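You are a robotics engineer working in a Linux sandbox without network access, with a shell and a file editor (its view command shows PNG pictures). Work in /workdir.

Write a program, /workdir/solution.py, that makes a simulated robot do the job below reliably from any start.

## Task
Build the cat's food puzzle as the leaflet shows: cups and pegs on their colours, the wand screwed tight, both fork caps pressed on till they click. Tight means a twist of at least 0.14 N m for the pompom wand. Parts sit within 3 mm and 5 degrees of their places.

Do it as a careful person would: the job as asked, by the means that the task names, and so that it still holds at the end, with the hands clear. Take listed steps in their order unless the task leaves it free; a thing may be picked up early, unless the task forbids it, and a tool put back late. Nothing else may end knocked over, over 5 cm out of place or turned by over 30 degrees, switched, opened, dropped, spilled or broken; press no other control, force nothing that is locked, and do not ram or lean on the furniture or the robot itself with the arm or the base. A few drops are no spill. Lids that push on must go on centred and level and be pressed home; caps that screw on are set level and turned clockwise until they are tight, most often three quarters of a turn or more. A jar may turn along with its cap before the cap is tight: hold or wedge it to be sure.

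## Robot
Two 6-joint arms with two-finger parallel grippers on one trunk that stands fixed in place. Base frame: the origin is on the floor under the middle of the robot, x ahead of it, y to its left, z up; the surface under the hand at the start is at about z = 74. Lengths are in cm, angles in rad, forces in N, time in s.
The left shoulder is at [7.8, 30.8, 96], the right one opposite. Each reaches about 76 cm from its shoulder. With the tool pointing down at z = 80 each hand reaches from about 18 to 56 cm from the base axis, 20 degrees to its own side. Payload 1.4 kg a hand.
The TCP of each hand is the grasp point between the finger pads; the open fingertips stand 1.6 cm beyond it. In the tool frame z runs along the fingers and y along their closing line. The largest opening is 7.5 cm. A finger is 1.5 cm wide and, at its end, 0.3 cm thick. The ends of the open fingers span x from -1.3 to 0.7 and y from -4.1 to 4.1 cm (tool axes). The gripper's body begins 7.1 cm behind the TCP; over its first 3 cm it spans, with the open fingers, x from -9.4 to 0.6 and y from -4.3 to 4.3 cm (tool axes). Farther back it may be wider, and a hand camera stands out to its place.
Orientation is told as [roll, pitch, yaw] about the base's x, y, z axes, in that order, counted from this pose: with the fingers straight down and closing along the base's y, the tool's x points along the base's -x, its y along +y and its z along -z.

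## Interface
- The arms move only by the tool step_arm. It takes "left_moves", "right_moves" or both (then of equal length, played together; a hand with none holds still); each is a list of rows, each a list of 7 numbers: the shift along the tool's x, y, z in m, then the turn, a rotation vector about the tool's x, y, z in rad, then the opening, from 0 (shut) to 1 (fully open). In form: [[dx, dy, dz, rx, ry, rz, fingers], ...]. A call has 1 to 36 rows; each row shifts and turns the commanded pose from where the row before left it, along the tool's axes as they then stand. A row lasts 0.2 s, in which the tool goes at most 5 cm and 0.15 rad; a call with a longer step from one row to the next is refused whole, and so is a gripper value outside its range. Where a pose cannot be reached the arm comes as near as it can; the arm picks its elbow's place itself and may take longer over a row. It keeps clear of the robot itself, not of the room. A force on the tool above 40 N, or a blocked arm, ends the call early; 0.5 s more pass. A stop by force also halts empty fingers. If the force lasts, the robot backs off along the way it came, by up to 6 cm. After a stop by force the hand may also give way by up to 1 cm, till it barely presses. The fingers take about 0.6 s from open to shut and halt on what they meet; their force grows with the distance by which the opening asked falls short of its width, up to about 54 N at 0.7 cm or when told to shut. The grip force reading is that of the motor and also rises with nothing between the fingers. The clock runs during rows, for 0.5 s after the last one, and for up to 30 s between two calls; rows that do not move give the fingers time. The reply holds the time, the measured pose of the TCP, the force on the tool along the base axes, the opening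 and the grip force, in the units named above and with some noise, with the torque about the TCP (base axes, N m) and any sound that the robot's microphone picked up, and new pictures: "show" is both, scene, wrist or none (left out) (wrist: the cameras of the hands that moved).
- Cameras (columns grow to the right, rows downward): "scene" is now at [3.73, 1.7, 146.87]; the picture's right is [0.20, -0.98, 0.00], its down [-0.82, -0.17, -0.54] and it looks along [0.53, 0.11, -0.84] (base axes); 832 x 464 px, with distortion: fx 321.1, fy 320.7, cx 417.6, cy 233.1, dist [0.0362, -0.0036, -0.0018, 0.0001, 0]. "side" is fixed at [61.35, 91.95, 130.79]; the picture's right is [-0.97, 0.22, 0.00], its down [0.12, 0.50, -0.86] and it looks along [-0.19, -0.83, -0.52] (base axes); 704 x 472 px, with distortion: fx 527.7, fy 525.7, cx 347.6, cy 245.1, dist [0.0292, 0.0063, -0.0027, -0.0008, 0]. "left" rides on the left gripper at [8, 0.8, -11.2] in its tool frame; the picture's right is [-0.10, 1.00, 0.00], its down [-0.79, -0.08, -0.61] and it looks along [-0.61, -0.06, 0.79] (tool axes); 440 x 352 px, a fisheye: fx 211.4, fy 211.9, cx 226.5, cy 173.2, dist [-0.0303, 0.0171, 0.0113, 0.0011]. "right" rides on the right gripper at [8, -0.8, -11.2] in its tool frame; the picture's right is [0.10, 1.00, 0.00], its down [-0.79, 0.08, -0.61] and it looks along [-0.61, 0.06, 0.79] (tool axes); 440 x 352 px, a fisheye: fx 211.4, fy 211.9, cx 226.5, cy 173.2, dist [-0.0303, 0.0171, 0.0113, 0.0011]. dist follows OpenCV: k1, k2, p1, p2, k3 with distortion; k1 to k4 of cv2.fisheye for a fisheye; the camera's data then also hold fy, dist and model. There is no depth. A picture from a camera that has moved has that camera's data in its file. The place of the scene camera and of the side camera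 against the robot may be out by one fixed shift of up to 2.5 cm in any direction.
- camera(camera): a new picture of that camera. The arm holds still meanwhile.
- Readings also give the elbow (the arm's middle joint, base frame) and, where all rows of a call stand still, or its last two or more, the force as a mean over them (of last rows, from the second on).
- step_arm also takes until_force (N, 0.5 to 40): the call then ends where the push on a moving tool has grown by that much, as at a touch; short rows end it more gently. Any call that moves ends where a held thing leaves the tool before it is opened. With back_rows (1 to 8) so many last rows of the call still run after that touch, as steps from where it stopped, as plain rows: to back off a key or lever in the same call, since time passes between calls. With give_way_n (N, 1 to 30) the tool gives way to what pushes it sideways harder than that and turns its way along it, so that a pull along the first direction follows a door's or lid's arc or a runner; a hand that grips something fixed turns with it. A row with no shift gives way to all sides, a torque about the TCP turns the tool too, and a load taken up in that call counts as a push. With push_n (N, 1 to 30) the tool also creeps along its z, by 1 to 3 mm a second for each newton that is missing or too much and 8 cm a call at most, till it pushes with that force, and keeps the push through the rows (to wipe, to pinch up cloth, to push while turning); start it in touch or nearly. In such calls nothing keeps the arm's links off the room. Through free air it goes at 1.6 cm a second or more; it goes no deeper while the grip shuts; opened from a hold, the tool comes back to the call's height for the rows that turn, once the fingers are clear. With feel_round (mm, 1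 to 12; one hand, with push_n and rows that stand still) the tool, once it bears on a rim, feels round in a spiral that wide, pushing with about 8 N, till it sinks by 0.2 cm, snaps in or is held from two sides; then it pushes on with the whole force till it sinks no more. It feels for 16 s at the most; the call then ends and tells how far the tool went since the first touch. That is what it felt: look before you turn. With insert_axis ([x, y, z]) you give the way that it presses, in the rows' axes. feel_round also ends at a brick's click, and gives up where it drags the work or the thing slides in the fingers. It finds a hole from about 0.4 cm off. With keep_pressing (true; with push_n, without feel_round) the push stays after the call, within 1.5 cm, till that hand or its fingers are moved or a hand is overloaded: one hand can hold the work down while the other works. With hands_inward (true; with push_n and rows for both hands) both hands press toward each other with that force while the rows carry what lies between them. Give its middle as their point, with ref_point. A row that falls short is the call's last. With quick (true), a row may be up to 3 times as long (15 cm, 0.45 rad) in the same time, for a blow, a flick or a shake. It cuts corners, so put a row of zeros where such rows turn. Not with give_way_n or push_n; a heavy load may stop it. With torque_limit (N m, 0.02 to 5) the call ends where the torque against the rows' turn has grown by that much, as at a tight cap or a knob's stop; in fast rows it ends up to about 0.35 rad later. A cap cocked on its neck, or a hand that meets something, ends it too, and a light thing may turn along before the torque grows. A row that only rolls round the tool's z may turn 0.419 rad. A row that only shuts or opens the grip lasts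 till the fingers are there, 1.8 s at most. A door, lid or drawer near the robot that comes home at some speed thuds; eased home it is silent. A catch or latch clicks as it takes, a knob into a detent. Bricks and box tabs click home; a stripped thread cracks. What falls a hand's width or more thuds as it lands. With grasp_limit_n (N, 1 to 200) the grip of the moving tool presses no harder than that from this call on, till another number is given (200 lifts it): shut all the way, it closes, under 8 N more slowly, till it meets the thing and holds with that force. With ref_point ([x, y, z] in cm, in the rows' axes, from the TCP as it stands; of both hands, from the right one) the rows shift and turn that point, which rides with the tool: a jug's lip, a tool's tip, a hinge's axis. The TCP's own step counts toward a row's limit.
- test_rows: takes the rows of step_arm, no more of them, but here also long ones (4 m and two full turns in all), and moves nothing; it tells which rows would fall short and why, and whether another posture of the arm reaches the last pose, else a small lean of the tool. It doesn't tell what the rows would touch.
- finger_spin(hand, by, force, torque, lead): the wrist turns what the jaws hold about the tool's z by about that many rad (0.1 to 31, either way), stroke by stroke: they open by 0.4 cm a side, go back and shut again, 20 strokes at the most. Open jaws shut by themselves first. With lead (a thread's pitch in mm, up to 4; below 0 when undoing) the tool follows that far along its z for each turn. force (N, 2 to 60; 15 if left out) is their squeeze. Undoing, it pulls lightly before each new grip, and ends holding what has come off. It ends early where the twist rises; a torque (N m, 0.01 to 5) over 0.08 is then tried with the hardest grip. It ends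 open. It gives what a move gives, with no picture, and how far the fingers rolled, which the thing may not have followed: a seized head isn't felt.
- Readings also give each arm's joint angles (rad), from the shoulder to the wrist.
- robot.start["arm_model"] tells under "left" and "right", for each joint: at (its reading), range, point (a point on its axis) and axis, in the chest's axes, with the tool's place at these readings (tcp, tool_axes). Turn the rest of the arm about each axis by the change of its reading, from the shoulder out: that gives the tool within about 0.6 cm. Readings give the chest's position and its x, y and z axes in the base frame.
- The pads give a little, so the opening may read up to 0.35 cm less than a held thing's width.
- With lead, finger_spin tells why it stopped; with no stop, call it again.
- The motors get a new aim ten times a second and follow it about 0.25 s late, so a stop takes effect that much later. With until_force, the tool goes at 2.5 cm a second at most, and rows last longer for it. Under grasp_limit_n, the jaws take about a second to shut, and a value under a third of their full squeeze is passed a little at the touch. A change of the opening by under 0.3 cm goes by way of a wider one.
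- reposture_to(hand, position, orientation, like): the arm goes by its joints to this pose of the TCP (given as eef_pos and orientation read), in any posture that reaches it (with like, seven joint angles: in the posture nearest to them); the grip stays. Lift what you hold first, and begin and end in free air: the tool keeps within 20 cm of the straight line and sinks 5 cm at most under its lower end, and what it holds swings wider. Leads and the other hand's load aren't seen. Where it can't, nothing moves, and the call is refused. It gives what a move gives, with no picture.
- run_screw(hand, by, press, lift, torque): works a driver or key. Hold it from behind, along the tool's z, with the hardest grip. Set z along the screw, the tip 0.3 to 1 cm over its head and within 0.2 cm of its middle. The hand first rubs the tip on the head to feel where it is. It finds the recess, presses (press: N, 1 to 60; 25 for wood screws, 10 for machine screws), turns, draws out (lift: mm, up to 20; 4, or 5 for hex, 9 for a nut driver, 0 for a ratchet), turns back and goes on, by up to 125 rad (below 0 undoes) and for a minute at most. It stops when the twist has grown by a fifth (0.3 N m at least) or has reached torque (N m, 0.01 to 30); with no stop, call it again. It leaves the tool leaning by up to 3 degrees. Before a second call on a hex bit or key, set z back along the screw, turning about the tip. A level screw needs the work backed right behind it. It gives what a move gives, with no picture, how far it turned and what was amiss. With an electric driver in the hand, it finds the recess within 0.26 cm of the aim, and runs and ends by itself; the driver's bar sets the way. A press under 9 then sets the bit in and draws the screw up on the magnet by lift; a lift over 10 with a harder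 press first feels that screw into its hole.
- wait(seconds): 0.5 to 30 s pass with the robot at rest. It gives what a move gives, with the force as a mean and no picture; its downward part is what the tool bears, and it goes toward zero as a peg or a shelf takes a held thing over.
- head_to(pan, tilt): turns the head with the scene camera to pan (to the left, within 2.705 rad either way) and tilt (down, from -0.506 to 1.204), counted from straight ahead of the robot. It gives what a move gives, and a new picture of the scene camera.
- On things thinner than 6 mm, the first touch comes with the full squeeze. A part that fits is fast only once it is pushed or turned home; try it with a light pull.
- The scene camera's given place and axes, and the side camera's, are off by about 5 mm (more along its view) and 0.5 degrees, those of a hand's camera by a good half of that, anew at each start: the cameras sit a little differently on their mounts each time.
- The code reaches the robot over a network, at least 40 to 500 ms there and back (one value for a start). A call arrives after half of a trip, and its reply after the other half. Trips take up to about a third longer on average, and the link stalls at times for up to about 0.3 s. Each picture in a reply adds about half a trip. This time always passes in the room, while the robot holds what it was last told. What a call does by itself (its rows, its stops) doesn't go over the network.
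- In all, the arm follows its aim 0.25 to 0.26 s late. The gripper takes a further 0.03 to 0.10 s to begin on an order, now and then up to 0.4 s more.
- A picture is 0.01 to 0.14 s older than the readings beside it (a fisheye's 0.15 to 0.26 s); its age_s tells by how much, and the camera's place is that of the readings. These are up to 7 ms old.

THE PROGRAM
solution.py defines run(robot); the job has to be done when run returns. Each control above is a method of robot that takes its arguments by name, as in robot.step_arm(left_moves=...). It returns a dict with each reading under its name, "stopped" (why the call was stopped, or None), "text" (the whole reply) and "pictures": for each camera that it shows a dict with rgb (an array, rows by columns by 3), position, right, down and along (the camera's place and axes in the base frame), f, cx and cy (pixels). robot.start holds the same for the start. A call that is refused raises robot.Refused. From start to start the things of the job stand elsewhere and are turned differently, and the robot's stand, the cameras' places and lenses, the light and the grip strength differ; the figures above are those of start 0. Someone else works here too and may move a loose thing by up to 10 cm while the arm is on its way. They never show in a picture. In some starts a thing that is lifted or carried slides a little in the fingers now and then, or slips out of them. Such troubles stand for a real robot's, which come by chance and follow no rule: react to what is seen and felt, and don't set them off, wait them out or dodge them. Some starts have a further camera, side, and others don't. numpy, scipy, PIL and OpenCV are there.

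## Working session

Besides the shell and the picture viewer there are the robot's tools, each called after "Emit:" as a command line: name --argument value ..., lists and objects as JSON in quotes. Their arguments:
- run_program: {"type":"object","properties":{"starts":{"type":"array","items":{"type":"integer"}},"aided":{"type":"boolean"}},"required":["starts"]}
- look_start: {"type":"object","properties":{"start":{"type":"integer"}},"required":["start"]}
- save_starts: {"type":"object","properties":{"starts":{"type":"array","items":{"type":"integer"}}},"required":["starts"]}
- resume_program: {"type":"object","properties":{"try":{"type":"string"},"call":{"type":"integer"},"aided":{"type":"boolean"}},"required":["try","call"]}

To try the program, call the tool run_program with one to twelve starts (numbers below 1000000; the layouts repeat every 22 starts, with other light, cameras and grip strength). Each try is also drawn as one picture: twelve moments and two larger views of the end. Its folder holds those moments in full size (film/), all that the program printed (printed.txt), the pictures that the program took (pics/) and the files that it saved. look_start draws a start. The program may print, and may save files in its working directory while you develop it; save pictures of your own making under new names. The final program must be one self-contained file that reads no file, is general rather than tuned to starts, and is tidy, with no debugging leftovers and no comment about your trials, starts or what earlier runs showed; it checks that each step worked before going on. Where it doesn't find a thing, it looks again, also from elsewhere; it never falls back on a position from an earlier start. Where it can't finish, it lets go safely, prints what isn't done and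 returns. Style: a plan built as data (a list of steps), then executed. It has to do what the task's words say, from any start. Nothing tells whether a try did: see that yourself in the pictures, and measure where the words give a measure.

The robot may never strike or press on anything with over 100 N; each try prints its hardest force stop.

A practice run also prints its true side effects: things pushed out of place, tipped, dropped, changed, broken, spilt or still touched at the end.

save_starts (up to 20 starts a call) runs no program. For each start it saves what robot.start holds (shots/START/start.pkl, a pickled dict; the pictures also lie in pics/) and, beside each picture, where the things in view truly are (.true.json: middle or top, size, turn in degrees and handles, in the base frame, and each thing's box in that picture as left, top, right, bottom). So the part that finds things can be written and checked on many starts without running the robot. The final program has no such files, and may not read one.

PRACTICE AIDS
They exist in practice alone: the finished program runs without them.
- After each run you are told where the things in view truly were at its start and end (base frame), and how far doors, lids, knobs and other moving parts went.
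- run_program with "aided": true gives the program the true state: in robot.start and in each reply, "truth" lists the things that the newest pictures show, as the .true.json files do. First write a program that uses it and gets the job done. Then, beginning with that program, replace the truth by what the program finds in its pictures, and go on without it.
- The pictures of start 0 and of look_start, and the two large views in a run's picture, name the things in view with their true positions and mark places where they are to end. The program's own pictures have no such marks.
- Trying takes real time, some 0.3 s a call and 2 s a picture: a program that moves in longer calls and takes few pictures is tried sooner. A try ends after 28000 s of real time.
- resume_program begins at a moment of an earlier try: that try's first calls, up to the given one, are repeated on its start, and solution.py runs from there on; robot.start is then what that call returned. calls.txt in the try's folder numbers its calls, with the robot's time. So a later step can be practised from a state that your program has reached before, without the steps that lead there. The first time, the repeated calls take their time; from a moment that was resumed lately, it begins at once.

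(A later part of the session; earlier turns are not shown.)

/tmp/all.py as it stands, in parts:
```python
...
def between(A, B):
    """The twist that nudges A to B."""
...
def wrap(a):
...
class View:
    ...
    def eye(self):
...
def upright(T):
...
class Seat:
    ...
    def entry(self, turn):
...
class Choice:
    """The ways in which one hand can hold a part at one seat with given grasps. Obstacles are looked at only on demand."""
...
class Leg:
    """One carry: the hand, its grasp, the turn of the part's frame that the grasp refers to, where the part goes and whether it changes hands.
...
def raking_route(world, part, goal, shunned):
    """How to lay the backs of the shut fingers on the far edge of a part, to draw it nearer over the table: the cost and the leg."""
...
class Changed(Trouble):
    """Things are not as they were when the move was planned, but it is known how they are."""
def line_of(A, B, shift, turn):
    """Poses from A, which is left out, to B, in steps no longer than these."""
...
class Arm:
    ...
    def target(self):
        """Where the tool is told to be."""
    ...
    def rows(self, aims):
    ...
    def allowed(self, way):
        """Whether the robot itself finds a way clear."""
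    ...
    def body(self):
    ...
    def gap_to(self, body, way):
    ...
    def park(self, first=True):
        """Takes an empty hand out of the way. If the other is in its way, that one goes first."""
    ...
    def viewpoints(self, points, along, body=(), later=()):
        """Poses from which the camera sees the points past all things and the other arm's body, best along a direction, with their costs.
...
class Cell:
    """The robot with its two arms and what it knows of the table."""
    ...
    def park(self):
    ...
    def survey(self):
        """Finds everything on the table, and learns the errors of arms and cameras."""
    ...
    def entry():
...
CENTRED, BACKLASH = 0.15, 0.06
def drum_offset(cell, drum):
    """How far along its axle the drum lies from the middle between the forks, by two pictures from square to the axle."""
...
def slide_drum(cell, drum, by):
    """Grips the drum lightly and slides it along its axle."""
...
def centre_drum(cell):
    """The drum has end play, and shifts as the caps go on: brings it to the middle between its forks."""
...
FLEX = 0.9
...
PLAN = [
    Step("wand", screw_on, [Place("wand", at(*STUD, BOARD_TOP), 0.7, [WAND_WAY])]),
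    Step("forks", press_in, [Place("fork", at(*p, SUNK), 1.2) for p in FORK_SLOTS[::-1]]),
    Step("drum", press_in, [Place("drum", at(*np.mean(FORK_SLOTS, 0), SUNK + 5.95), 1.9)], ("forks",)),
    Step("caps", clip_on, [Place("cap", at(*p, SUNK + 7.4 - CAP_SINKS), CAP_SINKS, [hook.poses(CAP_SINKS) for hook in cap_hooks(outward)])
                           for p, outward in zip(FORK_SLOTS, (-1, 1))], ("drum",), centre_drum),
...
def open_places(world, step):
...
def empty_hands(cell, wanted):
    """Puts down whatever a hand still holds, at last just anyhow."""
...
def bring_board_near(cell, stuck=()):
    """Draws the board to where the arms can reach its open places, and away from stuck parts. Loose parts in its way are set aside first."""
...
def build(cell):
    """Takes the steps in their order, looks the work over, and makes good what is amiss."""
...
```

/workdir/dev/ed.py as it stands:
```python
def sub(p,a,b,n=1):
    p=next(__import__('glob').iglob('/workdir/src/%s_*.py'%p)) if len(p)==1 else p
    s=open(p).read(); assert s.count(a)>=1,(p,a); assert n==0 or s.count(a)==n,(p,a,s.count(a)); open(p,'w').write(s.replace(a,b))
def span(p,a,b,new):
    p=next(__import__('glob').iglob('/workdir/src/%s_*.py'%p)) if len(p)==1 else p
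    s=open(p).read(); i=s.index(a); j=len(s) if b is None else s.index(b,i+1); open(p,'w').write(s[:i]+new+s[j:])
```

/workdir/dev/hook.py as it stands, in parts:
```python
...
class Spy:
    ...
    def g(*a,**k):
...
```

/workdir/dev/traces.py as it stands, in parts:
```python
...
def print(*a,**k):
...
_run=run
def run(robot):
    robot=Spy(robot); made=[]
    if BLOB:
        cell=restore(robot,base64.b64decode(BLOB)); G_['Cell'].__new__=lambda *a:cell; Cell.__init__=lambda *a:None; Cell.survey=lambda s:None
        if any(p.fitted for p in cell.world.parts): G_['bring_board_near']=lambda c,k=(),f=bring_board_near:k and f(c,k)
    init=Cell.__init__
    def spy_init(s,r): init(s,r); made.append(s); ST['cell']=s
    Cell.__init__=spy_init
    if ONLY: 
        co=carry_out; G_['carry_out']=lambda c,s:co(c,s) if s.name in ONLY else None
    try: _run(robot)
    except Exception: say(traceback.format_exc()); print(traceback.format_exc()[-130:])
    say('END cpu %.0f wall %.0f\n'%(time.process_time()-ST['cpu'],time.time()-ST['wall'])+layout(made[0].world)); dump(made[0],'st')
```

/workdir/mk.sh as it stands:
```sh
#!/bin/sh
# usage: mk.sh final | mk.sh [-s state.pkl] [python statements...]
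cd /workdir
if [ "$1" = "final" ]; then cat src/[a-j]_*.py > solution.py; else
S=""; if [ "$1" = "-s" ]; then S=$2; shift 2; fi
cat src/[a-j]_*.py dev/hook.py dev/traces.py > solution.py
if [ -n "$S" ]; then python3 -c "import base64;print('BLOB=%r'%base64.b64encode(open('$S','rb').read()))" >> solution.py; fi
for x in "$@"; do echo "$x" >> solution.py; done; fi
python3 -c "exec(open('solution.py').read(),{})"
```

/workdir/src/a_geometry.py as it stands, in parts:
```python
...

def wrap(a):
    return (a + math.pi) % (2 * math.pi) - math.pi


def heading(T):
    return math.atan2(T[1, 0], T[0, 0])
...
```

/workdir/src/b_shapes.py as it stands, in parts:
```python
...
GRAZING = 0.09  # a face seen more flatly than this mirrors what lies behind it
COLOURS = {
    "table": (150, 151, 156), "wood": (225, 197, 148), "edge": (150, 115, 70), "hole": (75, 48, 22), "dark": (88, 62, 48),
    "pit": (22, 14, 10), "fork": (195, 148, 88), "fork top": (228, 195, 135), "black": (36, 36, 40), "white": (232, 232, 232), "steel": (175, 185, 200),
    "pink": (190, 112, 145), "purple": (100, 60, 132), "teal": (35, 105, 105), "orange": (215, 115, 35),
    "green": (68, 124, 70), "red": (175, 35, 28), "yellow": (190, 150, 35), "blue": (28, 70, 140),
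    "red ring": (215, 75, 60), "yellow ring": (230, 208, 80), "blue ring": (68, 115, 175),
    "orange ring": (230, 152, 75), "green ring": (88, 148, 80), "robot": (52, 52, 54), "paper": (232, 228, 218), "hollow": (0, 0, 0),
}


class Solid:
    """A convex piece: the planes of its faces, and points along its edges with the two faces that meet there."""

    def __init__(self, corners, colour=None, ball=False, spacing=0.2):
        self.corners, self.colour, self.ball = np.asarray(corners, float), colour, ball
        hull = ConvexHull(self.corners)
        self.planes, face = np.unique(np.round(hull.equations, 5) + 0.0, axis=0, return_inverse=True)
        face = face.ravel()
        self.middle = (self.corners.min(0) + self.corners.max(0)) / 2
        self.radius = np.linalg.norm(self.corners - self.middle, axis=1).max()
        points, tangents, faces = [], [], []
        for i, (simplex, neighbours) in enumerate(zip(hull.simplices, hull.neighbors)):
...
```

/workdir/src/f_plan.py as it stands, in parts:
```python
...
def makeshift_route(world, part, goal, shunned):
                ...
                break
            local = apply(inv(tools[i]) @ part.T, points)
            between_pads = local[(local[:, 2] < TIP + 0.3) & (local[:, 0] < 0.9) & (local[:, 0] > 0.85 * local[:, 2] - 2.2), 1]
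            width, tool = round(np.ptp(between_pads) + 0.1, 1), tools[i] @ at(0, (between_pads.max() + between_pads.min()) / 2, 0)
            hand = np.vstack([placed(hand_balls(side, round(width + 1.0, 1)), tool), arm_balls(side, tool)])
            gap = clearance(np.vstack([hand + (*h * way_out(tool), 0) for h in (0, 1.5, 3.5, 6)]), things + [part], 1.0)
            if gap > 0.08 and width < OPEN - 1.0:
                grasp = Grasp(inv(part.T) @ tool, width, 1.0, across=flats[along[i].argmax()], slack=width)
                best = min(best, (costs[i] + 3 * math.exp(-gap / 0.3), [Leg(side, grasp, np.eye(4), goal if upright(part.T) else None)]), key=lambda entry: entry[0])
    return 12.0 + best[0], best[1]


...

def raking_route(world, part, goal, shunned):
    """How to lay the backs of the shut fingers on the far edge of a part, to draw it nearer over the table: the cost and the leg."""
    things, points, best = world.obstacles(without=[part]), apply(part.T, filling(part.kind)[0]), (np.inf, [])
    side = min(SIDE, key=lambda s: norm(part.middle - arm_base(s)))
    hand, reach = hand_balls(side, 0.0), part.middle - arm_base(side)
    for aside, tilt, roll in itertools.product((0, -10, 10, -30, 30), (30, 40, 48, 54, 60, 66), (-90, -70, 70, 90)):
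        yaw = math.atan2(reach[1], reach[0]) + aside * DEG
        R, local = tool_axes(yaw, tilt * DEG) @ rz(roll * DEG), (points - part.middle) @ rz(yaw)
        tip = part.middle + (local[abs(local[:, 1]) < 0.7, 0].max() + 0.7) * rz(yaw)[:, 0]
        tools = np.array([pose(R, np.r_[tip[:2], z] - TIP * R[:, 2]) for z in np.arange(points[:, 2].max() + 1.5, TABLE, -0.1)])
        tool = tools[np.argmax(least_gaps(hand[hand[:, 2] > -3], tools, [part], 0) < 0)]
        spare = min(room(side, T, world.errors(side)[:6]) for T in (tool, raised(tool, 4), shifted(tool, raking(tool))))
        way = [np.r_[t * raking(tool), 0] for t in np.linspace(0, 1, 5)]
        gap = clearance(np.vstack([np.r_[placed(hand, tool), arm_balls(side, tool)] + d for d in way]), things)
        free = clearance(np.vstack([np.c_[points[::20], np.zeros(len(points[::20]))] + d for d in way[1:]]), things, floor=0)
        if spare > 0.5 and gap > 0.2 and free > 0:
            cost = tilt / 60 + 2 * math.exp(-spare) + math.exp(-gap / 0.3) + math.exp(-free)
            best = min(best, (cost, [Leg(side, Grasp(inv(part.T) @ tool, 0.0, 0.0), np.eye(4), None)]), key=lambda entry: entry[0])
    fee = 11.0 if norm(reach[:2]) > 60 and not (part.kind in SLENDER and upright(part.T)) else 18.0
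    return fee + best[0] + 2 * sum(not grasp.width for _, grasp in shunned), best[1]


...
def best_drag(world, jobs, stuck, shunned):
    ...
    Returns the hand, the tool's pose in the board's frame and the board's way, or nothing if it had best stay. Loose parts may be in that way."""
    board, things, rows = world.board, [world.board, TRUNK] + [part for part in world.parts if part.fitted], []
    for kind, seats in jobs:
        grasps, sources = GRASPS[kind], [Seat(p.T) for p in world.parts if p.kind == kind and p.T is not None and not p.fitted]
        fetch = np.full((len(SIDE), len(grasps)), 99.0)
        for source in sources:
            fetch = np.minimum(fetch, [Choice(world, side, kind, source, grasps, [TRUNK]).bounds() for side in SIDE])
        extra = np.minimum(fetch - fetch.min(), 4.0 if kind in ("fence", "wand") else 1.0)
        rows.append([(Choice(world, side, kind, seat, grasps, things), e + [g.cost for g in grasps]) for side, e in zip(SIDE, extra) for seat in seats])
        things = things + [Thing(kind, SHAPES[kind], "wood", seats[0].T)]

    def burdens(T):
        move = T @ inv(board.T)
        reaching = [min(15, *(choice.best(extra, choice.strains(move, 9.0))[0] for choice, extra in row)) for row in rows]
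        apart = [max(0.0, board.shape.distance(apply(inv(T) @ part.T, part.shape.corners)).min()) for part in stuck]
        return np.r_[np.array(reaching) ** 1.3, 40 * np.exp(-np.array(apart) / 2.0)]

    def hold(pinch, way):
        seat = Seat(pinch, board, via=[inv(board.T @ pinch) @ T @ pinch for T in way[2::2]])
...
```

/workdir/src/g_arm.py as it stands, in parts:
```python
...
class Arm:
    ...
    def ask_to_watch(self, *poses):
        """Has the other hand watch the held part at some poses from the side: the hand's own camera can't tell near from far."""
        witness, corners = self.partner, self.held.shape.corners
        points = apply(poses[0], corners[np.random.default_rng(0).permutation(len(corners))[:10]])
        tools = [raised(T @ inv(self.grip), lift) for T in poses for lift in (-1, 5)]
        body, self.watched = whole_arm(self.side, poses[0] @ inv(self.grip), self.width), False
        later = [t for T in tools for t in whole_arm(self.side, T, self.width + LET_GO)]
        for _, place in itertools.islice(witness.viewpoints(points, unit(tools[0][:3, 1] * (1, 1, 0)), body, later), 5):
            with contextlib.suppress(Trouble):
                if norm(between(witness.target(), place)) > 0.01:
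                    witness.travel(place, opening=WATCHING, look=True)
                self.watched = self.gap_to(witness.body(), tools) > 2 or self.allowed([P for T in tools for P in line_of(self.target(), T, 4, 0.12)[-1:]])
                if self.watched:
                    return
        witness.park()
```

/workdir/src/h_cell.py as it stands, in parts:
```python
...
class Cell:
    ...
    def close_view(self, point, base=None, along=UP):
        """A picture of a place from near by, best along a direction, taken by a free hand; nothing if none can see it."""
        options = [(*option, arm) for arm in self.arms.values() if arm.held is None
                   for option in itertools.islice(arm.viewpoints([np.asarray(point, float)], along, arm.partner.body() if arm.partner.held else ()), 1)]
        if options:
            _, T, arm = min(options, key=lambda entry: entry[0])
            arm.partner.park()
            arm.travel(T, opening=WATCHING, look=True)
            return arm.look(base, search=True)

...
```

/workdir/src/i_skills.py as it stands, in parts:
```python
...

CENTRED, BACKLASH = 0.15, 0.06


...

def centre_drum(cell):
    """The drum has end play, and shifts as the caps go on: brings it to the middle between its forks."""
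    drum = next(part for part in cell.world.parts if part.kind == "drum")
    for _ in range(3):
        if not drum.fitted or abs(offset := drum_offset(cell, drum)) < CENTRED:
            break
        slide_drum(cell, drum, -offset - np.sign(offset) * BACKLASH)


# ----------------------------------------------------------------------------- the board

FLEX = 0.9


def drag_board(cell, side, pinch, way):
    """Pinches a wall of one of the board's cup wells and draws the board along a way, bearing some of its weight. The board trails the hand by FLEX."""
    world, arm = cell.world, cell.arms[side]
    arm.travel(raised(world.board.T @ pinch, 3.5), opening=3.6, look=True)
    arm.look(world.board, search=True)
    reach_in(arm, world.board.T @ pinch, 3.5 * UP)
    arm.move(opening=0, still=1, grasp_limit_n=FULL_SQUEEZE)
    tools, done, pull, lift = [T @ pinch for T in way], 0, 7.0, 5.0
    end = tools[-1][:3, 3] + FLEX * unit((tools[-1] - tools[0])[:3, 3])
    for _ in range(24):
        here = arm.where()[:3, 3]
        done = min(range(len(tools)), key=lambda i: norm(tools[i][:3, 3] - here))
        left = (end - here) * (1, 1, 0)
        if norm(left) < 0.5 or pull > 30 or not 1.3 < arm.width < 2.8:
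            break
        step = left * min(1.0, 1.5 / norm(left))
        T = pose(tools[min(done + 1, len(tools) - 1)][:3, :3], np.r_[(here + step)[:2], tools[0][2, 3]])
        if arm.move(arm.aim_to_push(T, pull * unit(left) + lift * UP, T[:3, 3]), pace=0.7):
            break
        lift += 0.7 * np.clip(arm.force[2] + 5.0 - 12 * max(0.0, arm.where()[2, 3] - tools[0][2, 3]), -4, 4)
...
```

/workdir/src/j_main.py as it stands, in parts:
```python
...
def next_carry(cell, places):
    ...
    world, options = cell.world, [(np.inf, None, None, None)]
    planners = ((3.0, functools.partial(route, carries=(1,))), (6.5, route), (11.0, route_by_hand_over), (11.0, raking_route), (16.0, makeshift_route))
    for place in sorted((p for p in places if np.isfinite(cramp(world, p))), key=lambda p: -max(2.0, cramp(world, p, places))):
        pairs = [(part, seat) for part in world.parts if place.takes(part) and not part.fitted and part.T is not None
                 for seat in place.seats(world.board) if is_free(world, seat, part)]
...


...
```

```bash
cd /workdir && python3 - <<'E'
import sys; sys.path.insert(0,'dev')
from ed import *
sub('a','''def wrap(a):
    return (a + math.pi) % (2 * math.pi) - math.pi


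''','')
span('b','COLOURS = {','\n\n\nclass Solid','''COLOURS = {
    "table": (150, 151, 156), "wood": (225, 197, 148), "edge": (150, 115, 70), "hole": (75, 48, 22), "dark": (88, 62, 48),
    "pit": (22, 14, 10), "fork": (195, 148, 88), "fork top": (228, 195, 135), "black": (36, 36, 40), "white": (232, 232, 232),
    "steel": (175, 185, 200), "pink": (190, 112, 145), "purple": (100, 60, 132), "teal": (35, 105, 105), "orange": (215, 115, 35),
    "green": (68, 124, 70), "red": (175, 35, 28), "yellow": (190, 150, 35), "blue": (28, 70, 140),
    "red ring": (215, 75, 60), "yellow ring": (230, 208, 80), "blue ring": (68, 115, 175),
    "orange ring": (230, 152, 75), "green ring": (88, 148, 80), "robot": (52, 52, 54), "paper": (232, 228, 218), "hollow": (0, 0, 0),
}''')
sub('f','''                best = min(best, (costs[i] + 3 * math.exp(-gap / 0.3), [Leg(side, grasp, np.eye(4), goal if upright(part.T) else None)]), key=lambda entry: entry[0])
''','''                leg = Leg(side, grasp, np.eye(4), goal if upright(part.T) else None)
                best = min(best, (costs[i] + 3 * math.exp(-gap / 0.3), [leg]), key=lambda entry: entry[0])
''')
sub('f','''        rows.append([(Choice(world, side, kind, seat, grasps, things), e + [g.cost for g in grasps]) for side, e in zip(SIDE, extra) for seat in seats])
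''','''        rows.append([(Choice(world, side, kind, seat, grasps, things), e + [g.cost for g in grasps])
                     for side, e in zip(SIDE, extra) for seat in seats])
''')
sub('f','def raking_route(world, part, goal, shunned):','def raking_route(world, part, _goal, shunned):')
sub('g','''                self.watched = self.gap_to(witness.body(), tools) > 2 or self.allowed([P for T in tools for P in line_of(self.target(), T, 4, 0.12)[-1:]])
''','''                self.watched = self.gap_to(witness.body(), tools) > 2 or self.allowed(tools)
''')
sub('h','''        options = [(*option, arm) for arm in self.arms.values() if arm.held is None
                   for option in itertools.islice(arm.viewpoints([np.asarray(point, float)], along, arm.partner.body() if arm.partner.held else ()), 1)]
''','''        points = [np.asarray(point, float)]
        options = [(*option, arm) for arm in self.arms.values() if arm.held is None
                   for option in itertools.islice(arm.viewpoints(points, along, arm.partner.body() if arm.partner.held else ()), 1)]
''')
sub('i','''    """Pinches a wall of one of the board's cup wells and draws the board along a way, bearing some of its weight. The board trails the hand by FLEX."""
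''','''    """Pinches a wall of one of the board's cup wells and draws the board along a way, bearing some of its weight."""
''')
sub('i','FLEX = 0.9\n','FLEX = 0.9  # by which the dragged board trails the hand\n')
sub('j','''    planners = ((3.0, functools.partial(route, carries=(1,))), (6.5, route), (11.0, route_by_hand_over), (11.0, raking_route), (16.0, makeshift_route))
''','''    planners = ((3.0, functools.partial(route, carries=(1,))), (6.5, route), (11.0, route_by_hand_over),
                (11.0, raking_route), (16.0, makeshift_route))
''')
sub('i','CENTRED, BACKLASH = 0.15, 0.06\n','CENTRED = 0.15\n')
span('i','def centre_drum(cell):','\n\n\n# ---','''def centre_drum(cell):
    """The drum has end play, and shifts as the caps go on: brings it to the middle between its forks. Each slide allows for the last one's miss."""
    drum = next(part for part in cell.world.parts if part.kind == "drum")
    offset, miss = drum_offset(cell, drum) if drum.fitted else 0.0, 0.0
    for _ in range(4):
        if abs(offset) < CENTRED:
            break
        slide_drum(cell, drum, -offset - 0.7 * miss)
        offset = drum_offset(cell, drum)
        miss = offset + 0.7 * miss
    if abs(offset) > 2 * CENTRED:
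        raise Changed("the drum does not stay in the middle between its forks")''')
span('j','def run(robot):',None,'''def survey(cell):
    """Finds everything on the table, beginning anew if something comes between."""
    for _ in range(2):
        try:
            return cell.survey()
        except Trouble as trouble:
            print("trouble:", trouble)
    cell.survey()


def run(robot):
    cell = Cell(robot)
    try:
        survey(cell)
        bring_board_near(cell)
        build(cell)
    except (Trouble, robot.Refused) as trouble:
        print("giving up:", trouble)
    try:
        empty_hands(cell, ())
        cell.park()
    except (Trouble, robot.Refused) as trouble:
        print("the hands could not be put away:", trouble)
    missing = [step.name for step in PLAN if open_places(cell.world, step)]
    print("not done: " + ", ".join(missing) if missing else "the puzzle is built")
''')
E
grep -n '"fork top"\|"edge"\|"table"\|"paper"\|"pit"' src/*.py | cut -c1-120; grep -n "survey" dev/traces.py dev/hook.py dev/fake.py | cut -c1-160; ./mk.sh 'CAP=5000'; (timeout 500 python3 dev/fake.py 3 1 5 2>&1 | tail -8) ; tail -c 1500 runs/f_start3/say.txt | head -5; grep -a -E "drum_offset|Traceback|END" runs/f_start3/say.txt
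```

```text
src/b_shapes.py:6:    "table": (150, 151, 156), "wood": (225, 197, 148), "edge": (150, 115, 70), "hole": (75, 48, 22), "
src/b_shapes.py:7:    "pit": (22, 14, 10), "fork": (195, 148, 88), "fork top": (228, 195, 135), "black": (36, 36, 40), "
src/b_shapes.py:11:    "orange ring": (230, 152, 75), "green ring": (88, 148, 80), "robot": (52, 52, 54), "paper": (232,
src/b_shapes.py:160:    patches = [patch for colour, p in CUP_WELLS.items() for patch in ((disc(*p, 2.8), colour + " rin
src/b_shapes.py:182:                    [(disc(*T[:2, 3], 0.5), "pit", "dark") for T in HOLDER_PLACES["tall peg"][3:]]),
src/c_vision.py:88:    colour = np.tile(np.array(COLOURS["table"], float), (len(rays), 1))
src/c_vision.py:105:                colour[near[solid.planes[face[1][first], :3] @ thing.T[2, :3] > 0.7]] = COLOURS["for
src/d_world.py:47:        self.leaflet = Thing("leaflet", SHAPES["leaflet"], "paper")
dev/traces.py:98:        cell=restore(robot,base64.b64decode(BLOB)); G_['Cell'].__new__=lambda *a:cell; Cell.__init__=lambda *a:None; Cell.survey=lambda s:None
tring>", line 2867, in build
  File "<string>", line 62, in g
  File "<string>", line 10, in _rec
TimeoutError: too many troubles

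3 truly off: [('wand', '(54.9 -36.6 76.9 y168 l90)'), ('fork', '(39.2 -31.6 76.1 y114 l90)'), ('fork', '(55.1 -51.0 74.5 y-96 l90)'), ('fence', '(49.0 -15.1 75.9 y114 l90)'), ('fence', '(42.4 -23.2 75.9 y87 l90)'), ('fence', '(45.9 -26.0 75.9 y-93 l90)'), ('tall peg', '(44.0 -20.6 76.4 y75 l90)'), ('tall peg', '(41.6 -28.3 76.4 y-74 l90)'), ('tall peg', '(61.9 -23.1 74.8 y68 l90)'), ('drum', '(73.5 38.7 76.1 y15 l0)'), ('cup', '(69.2 38.7 76.0 y-68 l89)'), ('cup', '(77.5 56.0 76.0 y-163 l89)'), ('cup', '(35.6 21.1 78.4 y99 l89)'), ('lid', '(43.0 29.6 74.0 y-6 l0)'), ('lid', '(42.7 45.7 74.0 y1 l0)'), ('lid', '(54.1 49.4 74.0 y-8 l0)'), ('cap', '(26.4 42.4 74.0 y95 l0)'), ('cap', '(52.3 28.6 74.0 y73 l0)'), ('short peg', '(78.4 -21.8 74.8 y-98 l90)'), ('short peg', '(48.1 -9.2 74.8 y-75 l90)')]
od 449 bias [0.0 0.0 0.0]d [-0.0 0.1 0.0]mm
 615 2021s   = look r good 470 bias [0.0 0.0 -0.0]d [-0.0 -0.0 -0.0]mm
 616 2026s   = look r good 503 bias [-0.0 0.0 -0.0]d [-0.0 -0.1 0.0]mm
 616 2026s  Traceback (most recent call last):
  File "<string>", line 105, in run
 616 2026s  Traceback (most recent call last):
 616 2026s  END cpu 452 wall 461
```

```bash
cd /workdir && (timeout 280 python3 dev/fake.py 8 0 5 2>&1 | tail -3 | cut -c1-300) & (cd /workdir; timeout 280 python3 dev/fake.py 13 0 6 2>&1 | tail -3 | cut -c1-300); wait; cd /workdir; grep -a -E "drum_offset|Traceback|END" runs/f_start8/say.txt runs/f_start13/say.txt
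```

```text
the puzzle is built
8 truly off: []
the puzzle is built
13 truly off: []
runs/f_start8/say.txt: 224  443s   = drum_offset 0.1 mm
runs/f_start8/say.txt: 583 1071s   = drum_offset 0.1 mm
runs/f_start8/say.txt: 594 1128s  END cpu 102 wall 104
runs/f_start13/say.txt: 180  373s   = drum_offset -0.0 mm
runs/f_start13/say.txt: 534  979s   = drum_offset -0.1 mm
runs/f_start13/say.txt: 544 1024s  END cpu 102 wall 105
```

```bash
cd /workdir && ./mk.sh final && wc -l solution.py && grep -c -E "BLOB|say\(|pickle|truth" solution.py; cp solution.py /tmp/final_1.py; rm -rf /tmp/src_045; cp -r src /tmp/src_045; sed -n '1,3p;181,184p' runs/044_start134/calls.txt | cut -c1-300; grep -c -i -E "snap|click" runs/044_start134/calls.txt; md5sum solution.py
```

```text
2894 solution.py
0
1 1.1 s step_arm
2 2.1 s step_arm
3 6.8 s step_arm
181 438.7 s step_arm
182 440.1 s step_arm
183 441.3 s step_arm
184 442.4 s step_arm
0
338ff3aa03a8e7bc190e7f39d23c2ac5  solution.py
```

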